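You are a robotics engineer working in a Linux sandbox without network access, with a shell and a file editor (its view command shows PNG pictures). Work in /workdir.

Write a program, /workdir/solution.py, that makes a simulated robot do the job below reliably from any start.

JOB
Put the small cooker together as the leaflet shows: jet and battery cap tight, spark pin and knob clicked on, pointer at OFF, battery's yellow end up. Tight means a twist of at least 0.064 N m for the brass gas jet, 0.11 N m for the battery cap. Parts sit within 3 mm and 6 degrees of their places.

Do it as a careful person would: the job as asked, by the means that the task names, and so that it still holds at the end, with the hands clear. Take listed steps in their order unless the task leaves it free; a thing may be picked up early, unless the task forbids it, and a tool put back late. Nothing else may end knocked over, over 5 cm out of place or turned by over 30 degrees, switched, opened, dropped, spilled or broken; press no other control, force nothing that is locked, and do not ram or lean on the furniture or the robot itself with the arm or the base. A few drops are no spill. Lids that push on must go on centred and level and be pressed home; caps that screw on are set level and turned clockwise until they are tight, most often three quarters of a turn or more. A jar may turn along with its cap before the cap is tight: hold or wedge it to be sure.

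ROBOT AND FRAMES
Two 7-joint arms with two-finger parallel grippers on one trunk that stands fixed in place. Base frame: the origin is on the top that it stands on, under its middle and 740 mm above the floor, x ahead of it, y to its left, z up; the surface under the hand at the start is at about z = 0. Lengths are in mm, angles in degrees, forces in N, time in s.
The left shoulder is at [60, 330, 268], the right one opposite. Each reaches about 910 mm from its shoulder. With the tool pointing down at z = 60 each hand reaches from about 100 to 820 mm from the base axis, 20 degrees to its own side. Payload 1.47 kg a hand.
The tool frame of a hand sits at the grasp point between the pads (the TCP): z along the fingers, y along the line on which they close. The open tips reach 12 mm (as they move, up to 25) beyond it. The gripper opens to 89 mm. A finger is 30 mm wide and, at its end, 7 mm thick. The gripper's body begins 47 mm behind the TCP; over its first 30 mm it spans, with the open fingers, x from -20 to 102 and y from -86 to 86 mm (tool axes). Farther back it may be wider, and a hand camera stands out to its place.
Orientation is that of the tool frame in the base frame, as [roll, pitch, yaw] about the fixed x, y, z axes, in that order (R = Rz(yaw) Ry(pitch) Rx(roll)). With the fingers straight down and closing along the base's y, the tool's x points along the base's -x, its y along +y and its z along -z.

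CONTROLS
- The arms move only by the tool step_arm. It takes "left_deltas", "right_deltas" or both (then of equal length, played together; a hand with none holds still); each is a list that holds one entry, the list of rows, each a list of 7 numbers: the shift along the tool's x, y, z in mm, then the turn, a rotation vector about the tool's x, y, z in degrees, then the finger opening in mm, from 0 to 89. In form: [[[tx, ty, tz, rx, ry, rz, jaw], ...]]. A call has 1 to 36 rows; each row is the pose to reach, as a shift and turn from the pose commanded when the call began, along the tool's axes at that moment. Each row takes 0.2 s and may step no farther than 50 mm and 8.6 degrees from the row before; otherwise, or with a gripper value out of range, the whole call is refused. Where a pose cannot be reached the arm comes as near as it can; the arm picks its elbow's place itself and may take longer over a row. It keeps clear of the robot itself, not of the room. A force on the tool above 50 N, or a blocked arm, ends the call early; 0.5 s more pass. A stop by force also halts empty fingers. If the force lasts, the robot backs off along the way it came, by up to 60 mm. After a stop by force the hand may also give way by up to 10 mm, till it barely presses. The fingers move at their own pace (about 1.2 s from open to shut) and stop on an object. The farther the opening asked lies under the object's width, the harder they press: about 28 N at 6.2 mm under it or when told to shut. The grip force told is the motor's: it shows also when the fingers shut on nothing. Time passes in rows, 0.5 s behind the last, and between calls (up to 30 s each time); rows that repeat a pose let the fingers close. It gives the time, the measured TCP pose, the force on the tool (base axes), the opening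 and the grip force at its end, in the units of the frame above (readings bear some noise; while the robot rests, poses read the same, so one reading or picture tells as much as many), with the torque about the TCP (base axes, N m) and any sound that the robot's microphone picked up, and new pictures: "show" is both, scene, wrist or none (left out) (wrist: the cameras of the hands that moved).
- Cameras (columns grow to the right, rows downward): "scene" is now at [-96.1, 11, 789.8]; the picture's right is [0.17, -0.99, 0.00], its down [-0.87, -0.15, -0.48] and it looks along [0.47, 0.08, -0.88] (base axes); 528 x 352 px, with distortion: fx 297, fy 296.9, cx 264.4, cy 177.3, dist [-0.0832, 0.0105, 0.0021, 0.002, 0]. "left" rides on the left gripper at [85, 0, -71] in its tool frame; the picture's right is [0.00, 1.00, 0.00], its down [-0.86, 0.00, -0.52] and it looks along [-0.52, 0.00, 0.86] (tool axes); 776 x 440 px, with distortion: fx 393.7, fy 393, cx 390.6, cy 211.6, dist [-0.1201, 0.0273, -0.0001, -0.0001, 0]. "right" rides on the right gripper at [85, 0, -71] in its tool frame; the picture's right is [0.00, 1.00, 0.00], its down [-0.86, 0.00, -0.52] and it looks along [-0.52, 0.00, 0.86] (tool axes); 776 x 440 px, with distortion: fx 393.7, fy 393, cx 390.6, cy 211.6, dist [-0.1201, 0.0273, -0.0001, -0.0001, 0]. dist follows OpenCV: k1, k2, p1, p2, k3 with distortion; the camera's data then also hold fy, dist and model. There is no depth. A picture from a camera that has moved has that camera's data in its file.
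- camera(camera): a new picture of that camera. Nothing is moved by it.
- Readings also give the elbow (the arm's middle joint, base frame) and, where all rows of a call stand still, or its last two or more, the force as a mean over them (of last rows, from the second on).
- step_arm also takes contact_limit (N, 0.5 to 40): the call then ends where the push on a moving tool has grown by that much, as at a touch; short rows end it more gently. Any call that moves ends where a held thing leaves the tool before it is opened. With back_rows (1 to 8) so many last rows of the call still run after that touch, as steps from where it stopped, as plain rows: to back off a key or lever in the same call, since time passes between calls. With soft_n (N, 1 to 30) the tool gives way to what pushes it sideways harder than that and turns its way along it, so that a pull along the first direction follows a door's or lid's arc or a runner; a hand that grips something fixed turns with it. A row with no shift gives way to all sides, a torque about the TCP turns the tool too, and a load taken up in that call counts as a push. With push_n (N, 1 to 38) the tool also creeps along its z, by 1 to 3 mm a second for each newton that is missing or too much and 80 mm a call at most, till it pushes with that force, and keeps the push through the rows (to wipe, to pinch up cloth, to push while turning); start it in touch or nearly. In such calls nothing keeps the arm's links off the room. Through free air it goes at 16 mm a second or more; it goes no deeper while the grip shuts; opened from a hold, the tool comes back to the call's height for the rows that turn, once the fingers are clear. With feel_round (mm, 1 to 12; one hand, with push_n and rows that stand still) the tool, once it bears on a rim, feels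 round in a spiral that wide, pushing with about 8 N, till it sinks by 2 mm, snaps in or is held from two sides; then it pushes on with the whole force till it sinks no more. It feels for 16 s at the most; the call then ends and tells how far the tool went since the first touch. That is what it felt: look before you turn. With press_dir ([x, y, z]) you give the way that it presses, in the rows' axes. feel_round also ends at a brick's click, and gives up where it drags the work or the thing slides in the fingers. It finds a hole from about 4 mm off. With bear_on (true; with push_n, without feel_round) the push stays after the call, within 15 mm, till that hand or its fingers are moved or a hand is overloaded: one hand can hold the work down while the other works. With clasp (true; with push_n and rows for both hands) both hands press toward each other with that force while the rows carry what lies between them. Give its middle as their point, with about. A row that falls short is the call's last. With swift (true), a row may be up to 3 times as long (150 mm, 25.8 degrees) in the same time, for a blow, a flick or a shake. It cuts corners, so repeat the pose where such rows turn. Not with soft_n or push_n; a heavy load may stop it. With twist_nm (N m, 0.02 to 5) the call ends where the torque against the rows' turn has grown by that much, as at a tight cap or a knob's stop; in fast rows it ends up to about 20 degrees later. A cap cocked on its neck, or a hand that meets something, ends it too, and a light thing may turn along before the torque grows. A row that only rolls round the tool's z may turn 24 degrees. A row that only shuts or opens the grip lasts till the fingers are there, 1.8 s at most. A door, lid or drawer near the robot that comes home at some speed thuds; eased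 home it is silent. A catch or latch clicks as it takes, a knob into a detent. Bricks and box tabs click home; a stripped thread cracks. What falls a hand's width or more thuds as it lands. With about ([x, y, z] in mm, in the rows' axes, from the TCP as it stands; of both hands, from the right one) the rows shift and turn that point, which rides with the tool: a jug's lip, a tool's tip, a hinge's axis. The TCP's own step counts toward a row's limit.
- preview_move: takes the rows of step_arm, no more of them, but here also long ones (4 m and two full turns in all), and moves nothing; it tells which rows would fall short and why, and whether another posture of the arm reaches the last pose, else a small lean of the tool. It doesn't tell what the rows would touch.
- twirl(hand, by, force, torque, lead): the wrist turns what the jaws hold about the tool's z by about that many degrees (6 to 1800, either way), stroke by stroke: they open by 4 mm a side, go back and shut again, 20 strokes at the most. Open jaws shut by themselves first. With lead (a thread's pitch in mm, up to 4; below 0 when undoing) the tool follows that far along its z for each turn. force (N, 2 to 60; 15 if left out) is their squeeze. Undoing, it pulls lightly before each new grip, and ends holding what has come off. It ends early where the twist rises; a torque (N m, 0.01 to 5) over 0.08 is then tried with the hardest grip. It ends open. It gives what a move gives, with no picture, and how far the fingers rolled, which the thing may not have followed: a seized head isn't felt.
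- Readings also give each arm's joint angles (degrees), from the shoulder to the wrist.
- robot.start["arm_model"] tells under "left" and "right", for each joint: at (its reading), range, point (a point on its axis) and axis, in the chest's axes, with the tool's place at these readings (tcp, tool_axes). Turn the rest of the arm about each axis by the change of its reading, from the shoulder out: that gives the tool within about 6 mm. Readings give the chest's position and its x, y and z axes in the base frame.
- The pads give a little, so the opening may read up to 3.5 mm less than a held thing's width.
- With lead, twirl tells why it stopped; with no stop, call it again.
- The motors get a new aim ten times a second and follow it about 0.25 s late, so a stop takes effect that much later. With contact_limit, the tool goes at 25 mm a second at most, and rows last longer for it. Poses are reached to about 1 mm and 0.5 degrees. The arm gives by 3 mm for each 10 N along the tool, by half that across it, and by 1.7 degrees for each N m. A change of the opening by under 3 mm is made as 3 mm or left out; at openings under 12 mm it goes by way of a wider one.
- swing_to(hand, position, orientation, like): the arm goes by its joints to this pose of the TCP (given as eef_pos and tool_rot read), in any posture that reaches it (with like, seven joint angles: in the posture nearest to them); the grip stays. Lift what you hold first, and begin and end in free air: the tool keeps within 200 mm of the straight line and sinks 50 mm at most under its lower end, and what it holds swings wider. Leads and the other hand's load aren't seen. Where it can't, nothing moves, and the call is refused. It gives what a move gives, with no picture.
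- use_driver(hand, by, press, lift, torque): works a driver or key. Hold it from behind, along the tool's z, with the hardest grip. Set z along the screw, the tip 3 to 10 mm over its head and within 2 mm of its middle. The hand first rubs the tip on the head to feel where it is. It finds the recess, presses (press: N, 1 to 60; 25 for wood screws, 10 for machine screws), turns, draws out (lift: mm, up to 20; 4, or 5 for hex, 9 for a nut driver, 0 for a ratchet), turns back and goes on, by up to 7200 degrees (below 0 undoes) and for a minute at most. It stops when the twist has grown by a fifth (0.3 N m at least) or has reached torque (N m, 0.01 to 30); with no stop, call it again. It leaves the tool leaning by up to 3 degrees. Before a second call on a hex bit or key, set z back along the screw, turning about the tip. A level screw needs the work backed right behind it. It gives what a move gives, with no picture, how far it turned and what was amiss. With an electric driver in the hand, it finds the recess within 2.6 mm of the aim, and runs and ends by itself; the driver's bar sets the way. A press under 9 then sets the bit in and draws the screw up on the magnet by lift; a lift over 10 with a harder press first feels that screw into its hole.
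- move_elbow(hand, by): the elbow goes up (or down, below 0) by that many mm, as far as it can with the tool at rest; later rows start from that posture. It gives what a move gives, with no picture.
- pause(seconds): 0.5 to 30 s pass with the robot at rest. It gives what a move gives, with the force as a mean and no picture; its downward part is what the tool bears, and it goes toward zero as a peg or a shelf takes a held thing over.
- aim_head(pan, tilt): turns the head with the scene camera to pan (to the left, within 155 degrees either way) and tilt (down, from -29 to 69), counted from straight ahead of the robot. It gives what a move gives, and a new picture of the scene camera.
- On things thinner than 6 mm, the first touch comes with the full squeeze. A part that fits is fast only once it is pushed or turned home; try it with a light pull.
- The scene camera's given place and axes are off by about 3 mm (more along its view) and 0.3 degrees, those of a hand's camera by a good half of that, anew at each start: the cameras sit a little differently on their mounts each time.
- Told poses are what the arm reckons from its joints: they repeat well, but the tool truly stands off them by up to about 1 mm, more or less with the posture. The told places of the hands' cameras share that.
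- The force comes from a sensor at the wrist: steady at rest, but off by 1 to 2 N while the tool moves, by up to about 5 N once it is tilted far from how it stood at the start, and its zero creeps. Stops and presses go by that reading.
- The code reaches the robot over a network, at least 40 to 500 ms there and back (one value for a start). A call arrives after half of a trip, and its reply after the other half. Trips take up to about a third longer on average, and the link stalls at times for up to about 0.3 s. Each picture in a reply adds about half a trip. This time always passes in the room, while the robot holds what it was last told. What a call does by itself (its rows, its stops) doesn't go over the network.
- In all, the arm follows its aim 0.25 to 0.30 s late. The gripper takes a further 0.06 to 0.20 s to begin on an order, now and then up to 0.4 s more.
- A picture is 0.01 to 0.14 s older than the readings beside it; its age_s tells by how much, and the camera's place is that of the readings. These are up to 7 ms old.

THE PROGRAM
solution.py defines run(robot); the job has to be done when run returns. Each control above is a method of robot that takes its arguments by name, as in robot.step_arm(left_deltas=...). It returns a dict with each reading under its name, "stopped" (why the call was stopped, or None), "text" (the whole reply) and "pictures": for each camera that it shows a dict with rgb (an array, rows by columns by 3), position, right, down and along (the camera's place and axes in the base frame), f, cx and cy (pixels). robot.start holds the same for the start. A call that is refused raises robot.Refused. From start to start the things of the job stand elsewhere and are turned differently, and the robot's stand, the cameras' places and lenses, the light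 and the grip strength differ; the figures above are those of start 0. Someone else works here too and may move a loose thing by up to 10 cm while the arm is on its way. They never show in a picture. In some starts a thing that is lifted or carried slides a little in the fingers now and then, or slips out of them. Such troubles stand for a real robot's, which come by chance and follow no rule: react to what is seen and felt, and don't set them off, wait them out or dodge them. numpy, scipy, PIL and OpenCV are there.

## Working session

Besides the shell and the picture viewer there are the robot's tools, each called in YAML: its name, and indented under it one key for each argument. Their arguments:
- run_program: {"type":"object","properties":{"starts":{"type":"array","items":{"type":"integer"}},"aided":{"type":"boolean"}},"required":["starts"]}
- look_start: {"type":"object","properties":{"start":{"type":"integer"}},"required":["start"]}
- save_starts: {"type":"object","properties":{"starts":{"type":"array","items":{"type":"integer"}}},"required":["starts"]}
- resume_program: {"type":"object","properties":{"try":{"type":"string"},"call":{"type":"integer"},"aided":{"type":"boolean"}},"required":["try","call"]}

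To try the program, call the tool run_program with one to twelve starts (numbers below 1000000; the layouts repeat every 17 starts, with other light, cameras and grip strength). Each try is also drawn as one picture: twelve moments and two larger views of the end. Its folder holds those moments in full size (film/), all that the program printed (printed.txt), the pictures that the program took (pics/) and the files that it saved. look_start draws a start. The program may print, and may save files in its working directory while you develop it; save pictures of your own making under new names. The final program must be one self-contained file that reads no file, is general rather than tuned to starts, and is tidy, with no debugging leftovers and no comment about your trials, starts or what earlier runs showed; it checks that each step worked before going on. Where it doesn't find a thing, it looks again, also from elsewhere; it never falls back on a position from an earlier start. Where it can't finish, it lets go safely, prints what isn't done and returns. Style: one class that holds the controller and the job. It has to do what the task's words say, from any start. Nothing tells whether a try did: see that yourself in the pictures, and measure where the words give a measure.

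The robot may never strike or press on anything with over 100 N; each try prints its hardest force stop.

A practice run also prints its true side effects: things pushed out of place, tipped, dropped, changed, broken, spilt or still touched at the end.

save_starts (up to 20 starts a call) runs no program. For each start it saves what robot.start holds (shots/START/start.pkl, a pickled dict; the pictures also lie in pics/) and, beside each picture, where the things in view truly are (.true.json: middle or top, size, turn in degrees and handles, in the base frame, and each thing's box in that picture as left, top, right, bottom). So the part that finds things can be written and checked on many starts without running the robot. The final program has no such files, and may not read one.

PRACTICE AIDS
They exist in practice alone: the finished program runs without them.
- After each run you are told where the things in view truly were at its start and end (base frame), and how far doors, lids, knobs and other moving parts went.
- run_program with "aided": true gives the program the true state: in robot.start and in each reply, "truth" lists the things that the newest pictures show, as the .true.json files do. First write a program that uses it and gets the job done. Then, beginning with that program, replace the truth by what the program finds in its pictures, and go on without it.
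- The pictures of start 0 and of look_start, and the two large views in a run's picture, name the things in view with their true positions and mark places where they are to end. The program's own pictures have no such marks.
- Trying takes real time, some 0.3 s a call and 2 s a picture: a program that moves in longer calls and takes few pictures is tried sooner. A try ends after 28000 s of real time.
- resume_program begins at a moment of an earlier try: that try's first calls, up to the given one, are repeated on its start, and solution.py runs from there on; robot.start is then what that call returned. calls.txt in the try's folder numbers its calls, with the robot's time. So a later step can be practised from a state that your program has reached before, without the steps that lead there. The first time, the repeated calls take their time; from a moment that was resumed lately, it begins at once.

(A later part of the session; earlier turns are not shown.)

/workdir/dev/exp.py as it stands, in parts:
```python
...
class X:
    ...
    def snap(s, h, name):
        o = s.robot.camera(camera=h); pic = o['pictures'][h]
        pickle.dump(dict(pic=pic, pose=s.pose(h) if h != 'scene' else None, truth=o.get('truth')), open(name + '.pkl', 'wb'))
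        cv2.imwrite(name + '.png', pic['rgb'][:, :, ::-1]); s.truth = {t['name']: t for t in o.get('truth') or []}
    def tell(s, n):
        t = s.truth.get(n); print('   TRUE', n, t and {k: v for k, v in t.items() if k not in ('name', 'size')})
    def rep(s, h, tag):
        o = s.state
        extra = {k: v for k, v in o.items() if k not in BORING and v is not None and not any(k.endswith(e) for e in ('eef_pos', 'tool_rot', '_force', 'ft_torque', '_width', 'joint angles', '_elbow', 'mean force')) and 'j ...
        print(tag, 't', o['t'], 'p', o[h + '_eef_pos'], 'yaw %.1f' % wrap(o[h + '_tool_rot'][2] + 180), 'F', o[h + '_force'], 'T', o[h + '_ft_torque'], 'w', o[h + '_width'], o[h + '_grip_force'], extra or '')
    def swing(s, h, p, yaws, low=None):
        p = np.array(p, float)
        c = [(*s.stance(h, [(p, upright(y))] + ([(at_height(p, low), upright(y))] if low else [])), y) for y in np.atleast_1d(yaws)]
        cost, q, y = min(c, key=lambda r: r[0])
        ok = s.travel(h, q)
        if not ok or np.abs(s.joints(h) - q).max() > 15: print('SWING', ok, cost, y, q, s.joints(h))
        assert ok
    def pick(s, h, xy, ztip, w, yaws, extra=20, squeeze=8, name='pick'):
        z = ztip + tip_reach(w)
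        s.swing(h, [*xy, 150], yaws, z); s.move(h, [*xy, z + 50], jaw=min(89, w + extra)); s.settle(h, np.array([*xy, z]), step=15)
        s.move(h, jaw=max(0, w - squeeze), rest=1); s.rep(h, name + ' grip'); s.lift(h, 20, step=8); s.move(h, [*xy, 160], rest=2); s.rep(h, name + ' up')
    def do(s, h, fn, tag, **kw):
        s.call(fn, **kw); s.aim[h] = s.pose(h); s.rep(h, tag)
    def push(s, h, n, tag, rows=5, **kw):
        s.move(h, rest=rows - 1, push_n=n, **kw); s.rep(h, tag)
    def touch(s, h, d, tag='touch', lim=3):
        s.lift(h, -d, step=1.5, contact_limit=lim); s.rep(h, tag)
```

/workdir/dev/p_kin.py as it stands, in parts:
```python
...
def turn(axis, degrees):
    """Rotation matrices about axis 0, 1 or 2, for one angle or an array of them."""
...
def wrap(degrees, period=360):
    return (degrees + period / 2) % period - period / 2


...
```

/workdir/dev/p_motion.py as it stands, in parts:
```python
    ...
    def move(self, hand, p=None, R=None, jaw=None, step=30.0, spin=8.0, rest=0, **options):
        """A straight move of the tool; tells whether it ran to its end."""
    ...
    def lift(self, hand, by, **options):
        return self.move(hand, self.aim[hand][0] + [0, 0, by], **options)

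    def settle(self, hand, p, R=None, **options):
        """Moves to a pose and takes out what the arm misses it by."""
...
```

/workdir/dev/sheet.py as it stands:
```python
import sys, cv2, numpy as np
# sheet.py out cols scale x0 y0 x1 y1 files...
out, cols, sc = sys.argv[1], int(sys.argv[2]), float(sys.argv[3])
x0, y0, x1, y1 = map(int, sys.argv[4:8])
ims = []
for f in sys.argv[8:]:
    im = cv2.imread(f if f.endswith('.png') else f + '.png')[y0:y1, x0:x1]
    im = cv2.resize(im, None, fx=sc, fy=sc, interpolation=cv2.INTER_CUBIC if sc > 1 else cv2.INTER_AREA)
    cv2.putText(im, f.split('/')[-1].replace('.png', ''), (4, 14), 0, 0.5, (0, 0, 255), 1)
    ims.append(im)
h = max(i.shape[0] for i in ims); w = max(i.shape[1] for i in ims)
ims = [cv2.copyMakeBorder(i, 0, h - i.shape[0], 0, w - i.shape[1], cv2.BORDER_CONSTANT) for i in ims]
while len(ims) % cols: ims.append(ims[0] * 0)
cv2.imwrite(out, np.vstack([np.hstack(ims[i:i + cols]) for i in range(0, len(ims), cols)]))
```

resume_program:
  try: "runs/009_start0"
  call: 12
  aided: true

```text
start 0: the program ran to its end; ended at 151 s after 42 calls; force stops 0; side effects: none; picture: runs/012_start0/film.png
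truly, at the start (base frame, mm): small cooker body middle [281.0, 82.0, 45.0], turned -87.0 degrees; burner cup middle [225.0, 508.0, 25.0], turned -27.0 degrees; drip ring middle [380.0, -249.0, 10.0], turned -102.0 degrees; brass flame ring middle [222.0, 401.0, 14.0], turned 79.0 degrees; burner crown middle [238.0, 327.0, 13.0], turned -92.0 degrees; round pot stand middle [387.0, 403.0, 29.0], turned -92.0 degrees; knob collar middle [223.0, -148.0, 9.0], turned -176.0 degrees; ignition battery middle [400.0, -371.0, 29.0], turned -102.0 degrees; brass gas jet middle [263.0, -341.0, 14.0], turned 78.0 degrees; spark pin middle [331.0, -356.0, 26.0], turned 78.0 degrees; flame knob middle [235.0, -259.0, 18.0], turned -52.0 degrees; battery cap middle [200.0, -328.0, 17.0], turned 78.0 degrees; fittings tray middle [320.0, -267.0, 9.0], turned -102.0 degrees; leaflet middle [622.0, 71.0, 133.0], turned -87.0 degrees
truly, at the end (base frame, mm): small cooker body middle [280.0, 77.0, 45.0], turned -87.0 degrees; burner cup middle [225.0, 508.0, 25.0], turned -27.0 degrees; drip ring middle [380.0, -249.0, 10.0], turned -102.0 degrees; brass flame ring middle [222.0, 401.0, 14.0], turned 79.0 degrees; burner crown middle [238.0, 327.0, 13.0], turned -92.0 degrees; round pot stand middle [387.0, 403.0, 29.0], turned -92.0 degrees; knob collar middle [223.0, -148.0, 9.0], turned -176.0 degrees; ignition battery middle [400.0, -371.0, 29.0], turned -102.0 degrees; brass gas jet middle [276.0, 135.0, 67.0], turned -1.0 degrees; spark pin middle [292.0, 153.0, 56.0], turned -89.0 degrees; flame knob middle [235.0, -259.0, 18.0], turned -52.0 degrees; battery cap middle [199.0, -328.0, 17.0], turned 78.0 degrees; burner tray middle [341.0, 405.0, 7.0], turned -92.0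 degrees; leaflet middle [622.0, 71.0, 133.0], turned -87.0 degrees; fittings tray middle [320.0, -267.0, 9.0], turned -102.0 degrees
nded pose now lies on the row's line, as far along as the tool got"}
   TRUE brass gas jet {'centre': [278.0, 139.0, 74.0], 'yaw': -30.0, 'tilt': 3, 'foot_top_z': [64.0, 84.0]}
feel t 53.4 p [276.1, 135.1, 84.5] yaw 179.6 F [3.5, 1.0, 5.7] T [-0.02, -0.01, -0.01] w 14.8 20.6 {'the right tool went since the first touch': [-2.7, -4.6, -1.3]}
   TRUE brass gas jet {'centre': [276.0, 135.0, 69.0], 'yaw': -30.0, 'tilt': 0, 'foot_top_z': [60.0, 79.0]}
twirl t 81.7 p [276.6, 135.2, 82.8] yaw 179.3 F [-0.3, 0.0, 0.2] T [0.0, -0.05, 0.0] w 23.9 0.2 {'fingers rolled': 360.0, 'strokes': 4}
[ 66.9  19.7  -1.9 117.    0.6  43.9  65.4]
   TRUE brass gas jet {'centre': [276.0, 135.0, 68.0], 'yaw': -31.0, 'tilt': 0, 'foot_top_z': [59.0, 78.0]}
twirl t 117.5 p [276.4, 135.2, 81.9] yaw -150.6 F [-0.2, 0.3, 0.1] T [-0.04, -0.03, 0.01] w 23.9 0.1 {'stopped': 'the twist at the wrist rose to the torque asked for', 'fingers rolled': 316.0, 'strokes': 5}
[ 63.4  19.8   1.7 116.9  -0.9  43.9  36.3]
   TRUE brass gas jet {'centre': [276.0, 135.0, 67.0], 'yaw': -1.0, 'tilt': 0, 'foot_top_z': [58.0, 77.0]}
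pin grip t 127.4 p [330.9, -356.2, 55.1] yaw 79.8 F [0.2, 0.1, 0.1] T [-0.02, 0.02, 0.0] w 12.2 18.0 
pin up t 130.2 p [331.0, -355.6, 159.9] yaw 79.8 F [0.0, 0.2, -0.3] T [-0.03, -0.01, 0.0] w 12.2 18.7 
   TRUE spark pin {'centre': [312.0, 140.0, 97.0], 'yaw': -180.0, 'tilt': 10, 'foot_top_z': [74.0, 119.0]}
touch t 138.0 p [313.2, 138.9, 112.4] yaw -177.0 F [-0.2, 0.3, 0.0] T [-0.05, -0.04, 0.01] w 12.2 18.2 {'stopped': "stopped in row 5 (right hand): the force on the tool changed by as much as was asked; the commanded pose now lies on the row's line, as far along as the tool got", 'stopped in row 5 (right hand)': "the force on the tool changed by as much as was asked; the commanded pose now lies on the row's line, as far along as the tool got"}
feel t 147.5 p [305.9, 140.8, 101.3] yaw -177.5 F [0.1, -0.7, 1.3] T [0.0, 0.0, 0.0] w 11.8 18.8 {'stopped': 'stopped in row 5 (right hand): it sank and bears again, or is held from two sides; the commanded pose is now the measured one', 'the right tool went since the first touch': [-8.1, 1.2, -11.6], 'stopped in row 5 (right hand)': 'it sank and bears again, or is held from two sides; the commanded pose is now the measured one'}
   TRUE spark pin {'centre': [299.0, 141.0, 84.0], 'yaw': 154.0, 'tilt': 54, 'foot_top_z': [66.0, 103.0]}
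   TRUE spark pin {'centre': [292.0, 153.0, 56.0], 'yaw': -89.0, 'tilt': 90, 'foot_top_z': [48.0, 63.0]}
```

```bash
cd $(/workdir/dev/last); cut -c1-620 printed.txt; rm /tmp/a.png; python3 /workdir/dev/sheet.py /tmp/a.png 6 1.5 290 180 490 440 $(ls -tr jet*.png pin*.png)
```

```text
over t 33.4 p [277.4, 138.4, 98.7] yaw -180.0 F [0.1, 0.0, 0.0] T [0.01, 0.02, 0.0] w 14.8 20.5 
   TRUE brass gas jet {'centre': [277.0, 138.0, 82.0], 'yaw': -30.0, 'tilt': 3, 'foot_top_z': [72.0, 92.0]}
touch t 35.6 p [278.0, 139.0, 90.4] yaw -180.0 F [1.0, 0.5, 0.3] T [0.03, 0.02, 0.01] w 14.8 20.8 {'stopped': "stopped in row 7 (right hand): the force on the tool changed by as much as was asked; the commanded pose now lies on the row's line, as far along as the tool got", 'stopped in row 7 (right hand)': "the force on the tool changed by as much as was asked; the commanded pose now lies on the row's line, as far along as the tool got"}
   TRUE brass gas jet {'centre': [278.0, 139.0, 74.0], 'yaw': -30.0, 'tilt': 3, 'foot_top_z': [64.0, 84.0]}
feel t 53.4 p [276.1, 135.1, 84.5] yaw 179.6 F [3.5, 1.0, 5.7] T [-0.02, -0.01, -0.01] w 14.8 20.6 {'the right tool went since the first touch': [-2.7, -4.6, -1.3]}
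   TRUE brass gas jet {'centre': [276.0, 135.0, 69.0], 'yaw': -30.0, 'tilt': 0, 'foot_top_z': [60.0, 79.0]}
twirl t 81.7 p [276.6, 135.2, 82.8] yaw 179.3 F [-0.3, 0.0, 0.2] T [0.0, -0.05, 0.0] w 23.9 0.2 {'fingers rolled': 360.0, 'strokes': 4}
[ 66.9  19.7  -1.9 117.    0.6  43.9  65.4]
   TRUE brass gas jet {'centre': [276.0, 135.0, 68.0], 'yaw': -31.0, 'tilt': 0, 'foot_top_z': [59.0, 78.0]}
twirl t 117.5 p [276.4, 135.2, 81.9] yaw -150.6 F [-0.2, 0.3, 0.1] T [-0.04, -0.03, 0.01] w 23.9 0.1 {'stopped': 'the twist at the wrist rose to the torque asked for', 'fingers rolled': 316.0, 'strokes': 5}
[ 63.4  19.8   1.7 116.9  -0.9  43.9  36.3]
   TRUE brass gas jet {'centre': [276.0, 135.0, 67.0], 'yaw': -1.0, 'tilt': 0, 'foot_top_z': [58.0, 77.0]}
pin grip t 127.4 p [330.9, -356.2, 55.1] yaw 79.8 F [0.2, 0.1, 0.1] T [-0.02, 0.02, 0.0] w 12.2 18.0 
pin up t 130.2 p [331.0, -355.6, 159.9] yaw 79.8 F [0.0, 0.2, -0.3] T [-0.03, -0.01, 0.0] w 12.2 18.7 
   TRUE spark pin {'centre': [312.0, 140.0, 97.0], 'yaw': -180.0, 'tilt': 10, 'foot_top_z': [74.0, 119.0]}
touch t 138.0 p [313.2, 138.9, 112.4] yaw -177.0 F [-0.2, 0.3, 0.0] T [-0.05, -0.04, 0.01] w 12.2 18.2 {'stopped': "stopped in row 5 (right hand): the force on the tool changed by as much as was asked; the commanded pose now lies on the row's line, as far along as the tool got", 'stopped in row 5 (right hand)': "the force on the tool changed by as much as was asked; the commanded pose now lies on the row's line, as far along as the tool got"}
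feel t 147.5 p [305.9, 140.8, 101.3] yaw -177.5 F [0.1, -0.7, 1.3] T [0.0, 0.0, 0.0] w 11.8 18.8 {'stopped': 'stopped in row 5 (right hand): it sank and bears again, or is held from two sides; the commanded pose is now the measured one', 'the right tool went since the first touch': [-8.1, 1.2, -11.6], 'stopped in row 5 (right hand)': 'it sank and bears again, or is held from two sides; the commanded pose is now the measured one'}
   TRUE spark pin {'centre': [299.0, 141.0, 84.0], 'yaw': 154.0, 'tilt': 54, 'foot_top_z': [66.0, 103.0]}
   TRUE spark pin {'centre': [292.0, 153.0, 56.0], 'yaw': -89.0, 'tilt': 90, 'foot_top_z': [48.0, 63.0]}
```

View /tmp/a.png

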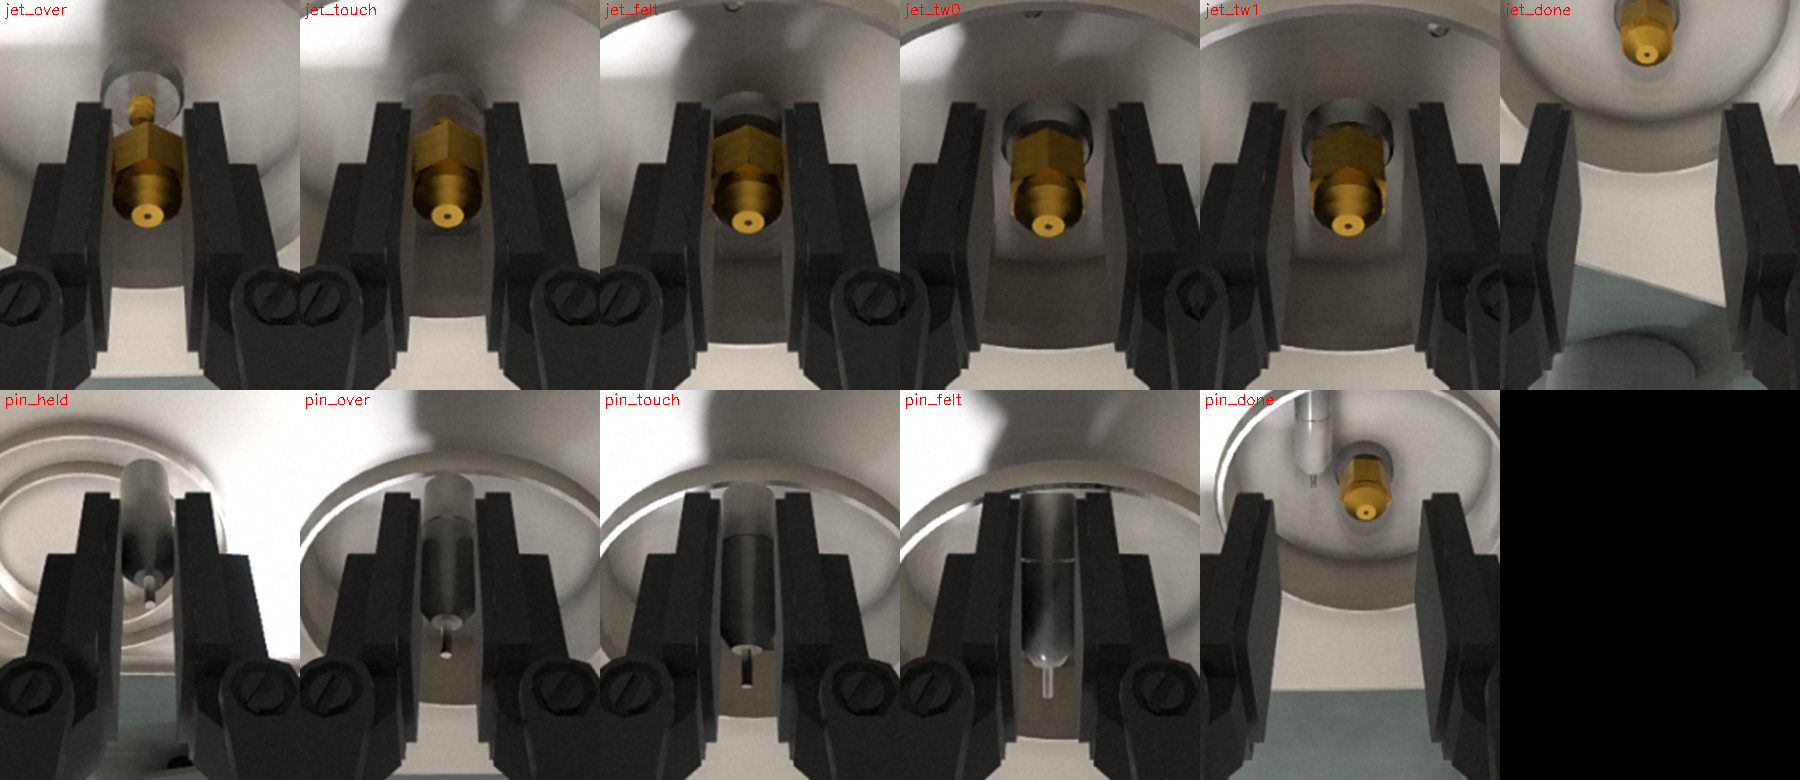

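```bash
cd /workdir; python3 - <<'E'
s=open('dev/exp.py').read()
s=s.replace("and 'joints allow' not in k}","and 'joints allow' not in k and not k.startswith('stopped in')}\n        if 'stopped' in extra: extra['stopped'] = extra['stopped'].split('): ')[-1][:60]")
s=s.replace("squeeze=8, name='pick'):","squeeze=12, name='pick', off=(0, 0)):")
s=s.replace("s.swing(h, [*xy, 150], yaws, z); s.move(","s.swing(h, [*xy, 150], yaws, z); xy = np.array(xy) - (s.aim[h][1] @ [*off, 0])[:2]; s.move(")
s+='''    def body(s, x, y):
        t = s.truth['small cooker body']; return np.array(t['centre'][:2]) + (turn(2, t['yaw']) @ [x, y, 0])[:2]
    def at(s, n): return np.array(s.truth[n]['centre'][:2])
'''
open('dev/exp.py','w').write(s)
E
cat > dev/e1.py <<'E'
ANY = np.arange(0, 360, 30)
def run(robot):
    b = X(robot); h = 'right'; b.jaw[h] = 7.0
    W = np.array([277.9, 138.3]); P = np.array([315.0, 140.2])
    b.swing(h, [*W, 160], [180]); b.settle(h, np.array([*W, 66 + 1.5 + 25 + 6]))
    b.touch(h, 20)
    b.push(h, 5, 'push', soft_n=1.5); b.snap(h, 'jet_felt'); b.tell('brass gas jet'); b.tell('small cooker body')
    for i in range(6):
        b.move(h, jaw=0, rest=1)
        b.move(h, R=b.aim[h][1] @ turn(2, 120), spin=10, twist_nm=0.09, push_n=3); b.rep(h, 'turn'); st = b.state['stopped']
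        b.move(h, rest=2); b.rep(h, '  rest')
        b.move(h, jaw=25)
        if st: break
        b.move(h, R=b.aim[h][1] @ turn(2, -120), spin=24)
    b.snap(h, 'jet_tw'); b.tell('brass gas jet'); b.tell('small cooker body')
    b.lift(h, 80)
    b.pick(h, [331, -356], 4 + 11, 12, [80, -100, 0], name='pin', off=(-11.5, 0)); b.snap(h, 'pin_held'); b.tell('spark pin')
    b.swing(h, [*P, 170], [3]); T = P + (b.aim[h][1] @ [11.5, 0, 0])[:2]
    b.settle(h, np.array([*T, 80 + 11 + 25])); b.snap(h, 'pin_high'); b.tell('spark pin')
    b.settle(h, np.array([*T, 66 + 11 + 25])); b.snap(h, 'pin_over'); b.tell('spark pin')
    b.touch(h, 20); b.snap(h, 'pin_touch'); b.tell('spark pin')
    for f in (5, 12, 20):
        b.push(h, f, 'push%d' % f); b.snap(h, 'pin_%d' % f); b.tell('spark pin')
    b.touch(h, -12, 'pull', 4)
    b.move(h, jaw=17); b.lift(h, 50); b.snap(h, 'pin_done'); b.tell('spark pin'); b.tell('small cooker body')
E
dev/mk
```

```text
(no output)
```

resume_program:
  try: "runs/009_start0"
  call: 12
  aided: true

```text
start 0: the program ran to its end; ended at 102 s after 62 calls; force stops 0; side effects: none; picture: runs/013_start0/film.png
truly, at the start (base frame, mm): small cooker body middle [281.0, 82.0, 45.0], turned -87.0 degrees; burner cup middle [225.0, 508.0, 25.0], turned -27.0 degrees; drip ring middle [380.0, -249.0, 10.0], turned -102.0 degrees; brass flame ring middle [222.0, 401.0, 14.0], turned 79.0 degrees; burner crown middle [238.0, 327.0, 13.0], turned -92.0 degrees; round pot stand middle [387.0, 403.0, 29.0], turned -92.0 degrees; knob collar middle [223.0, -148.0, 9.0], turned -176.0 degrees; ignition battery middle [400.0, -371.0, 29.0], turned -102.0 degrees; brass gas jet middle [263.0, -341.0, 14.0], turned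 78.0 degrees; spark pin middle [331.0, -356.0, 26.0], turned 78.0 degrees; flame knob middle [235.0, -259.0, 18.0], turned -52.0 degrees; battery cap middle [200.0, -328.0, 17.0], turned 78.0 degrees; fittings tray middle [320.0, -267.0, 9.0], turned -102.0 degrees; leaflet middle [622.0, 71.0, 133.0], turned -87.0 degrees
truly, at the end (base frame, mm): small cooker body middle [281.0, 82.0, 45.0], turned -87.0 degrees; burner cup middle [225.0, 508.0, 25.0], turned -27.0 degrees; drip ring middle [380.0, -249.0, 10.0], turned -102.0 degrees; brass flame ring middle [222.0, 401.0, 14.0], turned 79.0 degrees; burner crown middle [238.0, 327.0, 13.0], turned -92.0 degrees; round pot stand middle [387.0, 403.0, 29.0], turned -92.0 degrees; knob collar middle [223.0, -148.0, 9.0], turned -176.0 degrees; ignition battery middle [400.0, -371.0, 29.0], turned -102.0 degrees; brass gas jet middle [279.0, 140.0, 68.0], turned -33.0 degrees; spark pin middle [316.0, 142.0, 72.0], turned -1.0 degrees; flame knob middle [235.0, -259.0, 18.0], turned -52.0 degrees; battery cap middle [199.0, -328.0, 17.0], turned 78.0 degrees; burner tray middle [341.0, 405.0, 7.0], turned -92.0 degrees; leaflet middle [622.0, 71.0, 133.0], turned -87.0 degrees; fittings tray middle [320.0, -267.0, 9.0], turned -102.0 degrees
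 
turn t 59.1 p [279.4, 140.9, 85.1] yaw 59.9 F [0.8, 2.5, 4.7] T [0.04, -0.02, 0.02] w 14.8 27.6 
  rest t 60.3 p [279.4, 140.9, 85.1] yaw 59.9 F [1.1, 2.6, 4.6] T [0.05, -0.02, 0.01] w 14.8 27.8 
turn t 65.8 p [277.9, 139.8, 81.8] yaw 177.0 F [0.2, 0.5, 0.5] T [-0.01, -0.03, 0.0] w 14.8 27.7 {'stopped': 'the torque grew by the amount asked; the commanded pose is n'}
  rest t 67.0 p [277.9, 139.8, 81.8] yaw 177.0 F [-0.2, 0.2, 0.3] T [-0.02, -0.05, 0.0] w 14.8 28.3 
   TRUE brass gas jet {'centre': [279.0, 140.0, 68.0], 'yaw': -33.0, 'tilt': 0, 'foot_top_z': [59.0, 78.0]}
   TRUE small cooker body {'centre': [281.0, 82.0, 45.0], 'yaw': -87.0, 'tilt': 0, 'foot_top_z': [0.0, 90.0]}
pin grip t 76.4 p [329.1, -367.3, 40.0] yaw 80.1 F [-0.1, 0.2, 0.2] T [-0.01, -0.01, 0.0] w 12.2 27.8 
pin up t 79.4 p [328.9, -367.1, 160.2] yaw 80.1 F [-0.3, 0.1, -0.2] T [-0.01, -0.04, 0.0] w 12.2 27.8 
   TRUE spark pin {'centre': [331.0, -356.0, 146.0], 'yaw': 78.0, 'tilt': 0, 'foot_top_z': [124.0, 167.0]}
   TRUE spark pin {'centre': [315.0, 141.0, 101.0], 'yaw': 0.0, 'tilt': 0, 'foot_top_z': [79.0, 122.0]}
   TRUE spark pin {'centre': [314.0, 140.0, 87.0], 'yaw': 0.0, 'tilt': 0, 'foot_top_z': [65.0, 108.0]}
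touch t 92.5 p [303.1, 140.3, 98.2] yaw 2.9 F [-0.2, 0.3, 0.4] T [-0.03, -0.03, 0.0] w 12.2 27.9 {'stopped': 'the force on the tool changed by as much as was asked; the c'}
   TRUE spark pin {'centre': [314.0, 141.0, 84.0], 'yaw': 0.0, 'tilt': 0, 'foot_top_z': [62.0, 105.0]}
push5 t 94.2 p [303.3, 140.6, 98.1] yaw 2.9 F [-0.9, 0.0, 3.4] T [-0.03, -0.04, 0.0] w 12.2 28.2 
   TRUE spark pin {'centre': [314.0, 141.0, 84.0], 'yaw': 0.0, 'tilt': 0, 'foot_top_z': [62.0, 105.0]}
push12 t 95.9 p [303.3, 140.9, 98.2] yaw 2.9 F [-3.5, -4.2, 12.7] T [-0.18, -0.08, -0.06] w 12.2 28.5 
   TRUE spark pin {'centre': [314.0, 141.0, 84.0], 'yaw': 0.0, 'tilt': 0, 'foot_top_z': [62.0, 105.0]}
push20 t 97.6 p [304.5, 141.1, 85.7] yaw 2.7 F [-2.4, -6.3, 17.6] T [-0.2, -0.15, -0.08] w 12.2 28.0 {'heard': 'snap'}
   TRUE spark pin {'centre': [316.0, 142.0, 72.0], 'yaw': 0.0, 'tilt': 0, 'foot_top_z': [50.0, 93.0]}
pull t 99.9 p [304.6, 141.0, 85.7] yaw 2.9 F [1.9, 1.5, -0.2] T [-0.02, -0.09, 0.01] w 12.2 28.1 {'stopped': 'the force on the tool changed by as much as was asked; the c'}
   TRUE spark pin {'centre': [316.0, 142.0, 72.0], 'yaw': -1.0, 'tilt': 0, 'foot_top_z': [50.0, 93.0]}
   TRUE small cooker body {'centre': [281.0, 82.0, 45.0], 'yaw': -87.0, 'tilt': 0, 'foot_top_z': [0.0, 90.0]}
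```

```bash
cd $(/workdir/dev/last); head -22 printed.txt | cut -c1-300; rm /tmp/a.png; python3 /workdir/dev/sheet.py /tmp/a.png 6 1.5 290 180 490 440 $(ls -tr jet*.png pin*.png)
```

```text
touch t 35.4 p [277.6, 138.6, 90.9] yaw -179.8 F [0.1, 0.2, 0.8] T [-0.03, 0.01, 0.0] w 14.8 20.7 {'stopped': 'the force on the tool changed by as much as was asked; the c'}
push t 37.0 p [277.7, 138.9, 90.9] yaw -179.8 F [0.7, 0.7, 3.2] T [0.02, -0.01, 0.0] w 14.8 20.5 
   TRUE brass gas jet {'centre': [277.0, 139.0, 74.0], 'yaw': -30.0, 'tilt': 0, 'foot_top_z': [64.0, 83.0]}
   TRUE small cooker body {'centre': [281.0, 82.0, 45.0], 'yaw': -87.0, 'tilt': 0, 'foot_top_z': [0.0, 90.0]}
turn t 41.3 p [277.8, 138.7, 87.7] yaw 59.7 F [1.7, 2.3, 0.1] T [0.04, -0.07, 0.01] w 14.8 21.1 
  rest t 42.5 p [277.8, 138.8, 87.8] yaw 59.7 F [1.8, 2.2, -0.1] T [0.04, -0.07, 0.0] w 14.8 21.7 
turn t 50.1 p [279.3, 140.8, 88.4] yaw 59.9 F [1.9, 3.2, 3.3] T [0.07, 0.01, 0.02] w 14.8 27.9 
  rest t 51.3 p [279.3, 140.8, 88.4] yaw 59.9 F [1.8, 3.1, 3.4] T [0.08, -0.01, 0.01] w 14.8 28.0 
turn t 59.1 p [279.4, 140.9, 85.1] yaw 59.9 F [0.8, 2.5, 4.7] T [0.04, -0.02, 0.02] w 14.8 27.6 
  rest t 60.3 p [279.4, 140.9, 85.1] yaw 59.9 F [1.1, 2.6, 4.6] T [0.05, -0.02, 0.01] w 14.8 27.8 
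turn t 65.8 p [277.9, 139.8, 81.8] yaw 177.0 F [0.2, 0.5, 0.5] T [-0.01, -0.03, 0.0] w 14.8 27.7 {'stopped': 'the torque grew by the amount asked; the commanded pose is n'}
  rest t 67.0 p [277.9, 139.8, 81.8] yaw 177.0 F [-0.2, 0.2, 0.3] T [-0.02, -0.05, 0.0] w 14.8 28.3 
   TRUE brass gas jet {'centre': [279.0, 140.0, 68.0], 'yaw': -33.0, 'tilt': 0, 'foot_top_z': [59.0, 78.0]}
   TRUE small cooker body {'centre': [281.0, 82.0, 45.0], 'yaw': -87.0, 'tilt': 0, 'foot_top_z': [0.0, 90.0]}
pin grip t 76.4 p [329.1, -367.3, 40.0] yaw 80.1 F [-0.1, 0.2, 0.2] T [-0.01, -0.01, 0.0] w 12.2 27.8 
pin up t 79.4 p [328.9, -367.1, 160.2] yaw 80.1 F [-0.3, 0.1, -0.2] T [-0.01, -0.04, 0.0] w 12.2 27.8 
   TRUE spark pin {'centre': [331.0, -356.0, 146.0], 'yaw': 78.0, 'tilt': 0, 'foot_top_z': [124.0, 167.0]}
   TRUE spark pin {'centre': [315.0, 141.0, 101.0], 'yaw': 0.0, 'tilt': 0, 'foot_top_z': [79.0, 122.0]}
   TRUE spark pin {'centre': [314.0, 140.0, 87.0], 'yaw': 0.0, 'tilt': 0, 'foot_top_z': [65.0, 108.0]}
touch t 92.5 p [303.1, 140.3, 98.2] yaw 2.9 F [-0.2, 0.3, 0.4] T [-0.03, -0.03, 0.0] w 12.2 27.9 {'stopped': 'the force on the tool changed by as much as was asked; the c'}
   TRUE spark pin {'centre': [314.0, 141.0, 84.0], 'yaw': 0.0, 'tilt': 0, 'foot_top_z': [62.0, 105.0]}
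push5 t 94.2 p [303.3, 140.6, 98.1] yaw 2.9 F [-0.9, 0.0, 3.4] T [-0.03, -0.04, 0.0] w 12.2 28.2 
```

View /tmp/a.png

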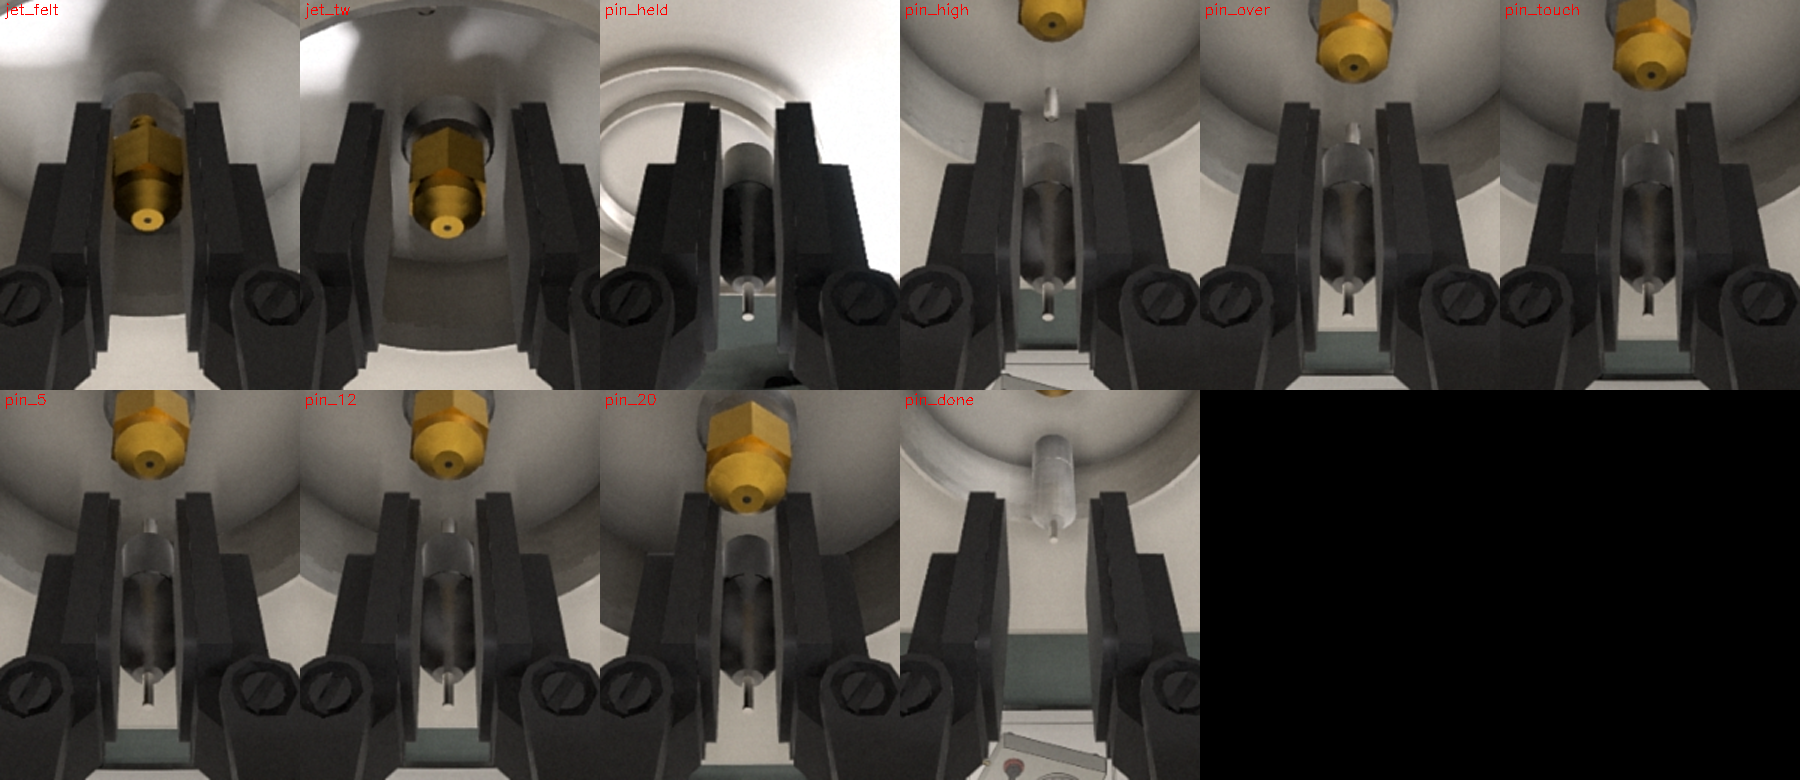

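```bash
cd /workdir; tail -2 runs/013_start0/calls.txt; cat > dev/e1.py <<'E'
ANY = np.arange(0, 360, 30)
def run(robot):
    b = X(robot); h = 'right'; b.snap(h, 'x0')
    W = np.array([279.0, 139.7])
    b.swing(h, [*W, 160], [177]); b.move(h, jaw=25); b.settle(h, np.array([*W, 84.5]), step=15)
    for i in range(3):
        b.do(h, 'twirl', 'twirl', hand=h, by=360, lead=1.0, torque=0.08, force=20); b.jaw[h] = b.state[h + '_width']
        b.snap(h, 'x1'); b.tell('brass gas jet')
        if b.state['stopped']: break
    b.move(h, jaw=0, rest=2); b.rep(h, 'grip')
    out = []
    for i in range(22):
        b.move(h, R=b.aim[h][1] @ turn(2, 3), rest=2); o = b.state
        out.append('%.0f:%.2f w%.1f%s' % (wrap(o[h + '_tool_rot'][2] + 180), o[h + '_ft_torque'][2], o[h + '_width'], ' ' + o['heard'] if o.get('heard') else ''))
    print(out); print(o['text'].split('right_eef')[1][:700])
    b.snap(h, 'x2'); b.tell('brass gas jet'); b.tell('small cooker body')
E
dev/mk
```

```text
71 101.9 s step_arm
72 102.0 s camera
```

resume_program:
  try: "runs/013_start0"
  call: 73
  aided: true

```text
refused: call: 1 to 72 in that try
```

resume_program:
  try: "runs/013_start0"
  call: 72
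  aided: true

```text
start 0: the program ran to its end; ended at 208 s after 34 calls; force stops 0; side effects: gs body is still touched; gs jet is still touched; picture: runs/014_start0/film.png
truly, at the start (base frame, mm): small cooker body middle [281.0, 82.0, 45.0], turned -87.0 degrees; burner cup middle [225.0, 508.0, 25.0], turned -27.0 degrees; drip ring middle [380.0, -249.0, 10.0], turned -102.0 degrees; brass flame ring middle [222.0, 401.0, 14.0], turned 79.0 degrees; burner crown middle [238.0, 327.0, 13.0], turned -92.0 degrees; round pot stand middle [387.0, 403.0, 29.0], turned -92.0 degrees; knob collar middle [223.0, -148.0, 9.0], turned -176.0 degrees; ignition battery middle [400.0, -371.0, 29.0], turned -102.0 degrees; brass gas jet middle [263.0, -341.0, 14.0], turned 78.0 degrees; spark pin middle [331.0, -356.0, 26.0], turned 78.0 degrees; flame knob middle [235.0, -259.0, 18.0], turned -52.0 degrees; battery cap middle [200.0, -328.0, 17.0], turned 78.0 degrees; fittings tray middle [320.0, -267.0, 9.0], turned -102.0 degrees; leaflet middle [622.0, 71.0, 133.0], turned -87.0 degrees
truly, at the end (base frame, mm): small cooker body middle [281.0, 82.0, 45.0], turned -87.0 degrees; burner cup middle [225.0, 508.0, 25.0], turned -27.0 degrees; drip ring middle [380.0, -249.0, 10.0], turned -102.0 degrees; brass flame ring middle [222.0, 401.0, 14.0], turned 79.0 degrees; burner crown middle [238.0, 327.0, 13.0], turned -92.0 degrees; round pot stand middle [387.0, 403.0, 29.0], turned -92.0 degrees; knob collar middle [223.0, -148.0, 9.0], turned -176.0 degrees; ignition battery middle [399.0, -371.0, 29.0], turned -102.0 degrees; brass gas jet middle [279.0, 140.0, 66.0], turned -149.0 degrees; spark pin middle [316.0, 142.0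, 72.0], turned -1.0 degrees; flame knob middle [235.0, -258.0, 18.0], turned -52.0 degrees; battery cap middle [199.0, -327.0, 17.0], turned 78.0 degrees; burner tray middle [341.0, 405.0, 7.0], turned -92.0 degrees; leaflet middle [622.0, 71.0, 133.0], turned -87.0 degrees; fittings tray middle [320.0, -267.0, 9.0], turned -102.0 degrees
twirl t 143.9 p [279.3, 140.0, 83.6] yaw 177.1 F [0.2, 0.3, 0.1] T [-0.05, 0.02, 0.01] w 23.9 0.1 {'fingers rolled': 360.0, 'strokes': 4}
   TRUE brass gas jet {'centre': [279.0, 140.0, 67.0], 'yaw': -153.0, 'tilt': 0, 'foot_top_z': [58.0, 77.0]}
twirl t 179.6 p [279.0, 140.1, 82.0] yaw -172.0 F [-0.1, 0.0, 0.1] T [0.0, -0.03, 0.01] w 23.9 0.0 {'stopped': 'the twist at the wrist rose to the torque asked for', 'fingers rolled': 321.0, 'strokes': 5}
   TRUE brass gas jet {'centre': [279.0, 140.0, 66.0], 'yaw': -142.0, 'tilt': 0, 'foot_top_z': [57.0, 76.0]}
grip t 181.3 p [279.0, 140.1, 82.0] yaw -172.0 F [-0.2, -0.1, 0.0] T [0.01, -0.04, -0.01] w 14.8 28.2 
['-175:0.07 w14.8', '-178:0.08 w14.8', '179:0.12 w14.8', '177:0.25 w15.2', '174:0.26 w15.6', '171:0.25 w16.0', '168:0.20 w16.3', '164:0.19 w16.3', '162:0.13 w16.7', '158:0.14 w16.7', '156:0.09 w16.7', '153:0.11 w17.1', '150:0.09 w17.1', '146:0.08 w17.1', '143:0.04 w16.7', '140:0.02 w16.7', '137:0.00 w16.7', '134:-0.04 w16.3', '131:-0.06 w16.0', '128:-0.09 w15.6', '125:-0.11 w15.2', '122:-0.01 w14.8']
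_pos: [278.8, 140.1, 81.9]
right_tool_rot: [179.6, -0.2, -57.5]
right_force: [-0.4, 0.2, 0.5]
right_mean force: [-0.16, 0.26, 0.36]
right_ft_torque: [-0.04, -0.05, -0.01]
right_width: 14.8
right_grip_force: 27.9
right_joint angles: [77.2, 21.0, -12.9, 115.8, 6.7, 44.2, 117.9]
right_elbow: [105.1, -183.0, 523.0]
right joints allow a turn about the tool's z of: [90.0, -330.0]
chest position: [-0.2, -0.0, 268.1]
chest axes: [[1.0, 0.0, 0.0], [0.0, 1.0, 0.0], [0.0, 0.0, 1.0]]
head pan, tilt: [9.8, 61.5]
   TRUE brass gas jet {'centre': [279.0, 140.0, 66.0], 'yaw': -149.0, 'tilt': 0, 'foot_top_z': [57.0, 76.0]}
   TRUE small cooker body {'centre': [281.0, 82.0, 45.0], 'yaw': -87.0, 'tilt': 0, 'foot_top_z': [0.0, 90.0]}
```

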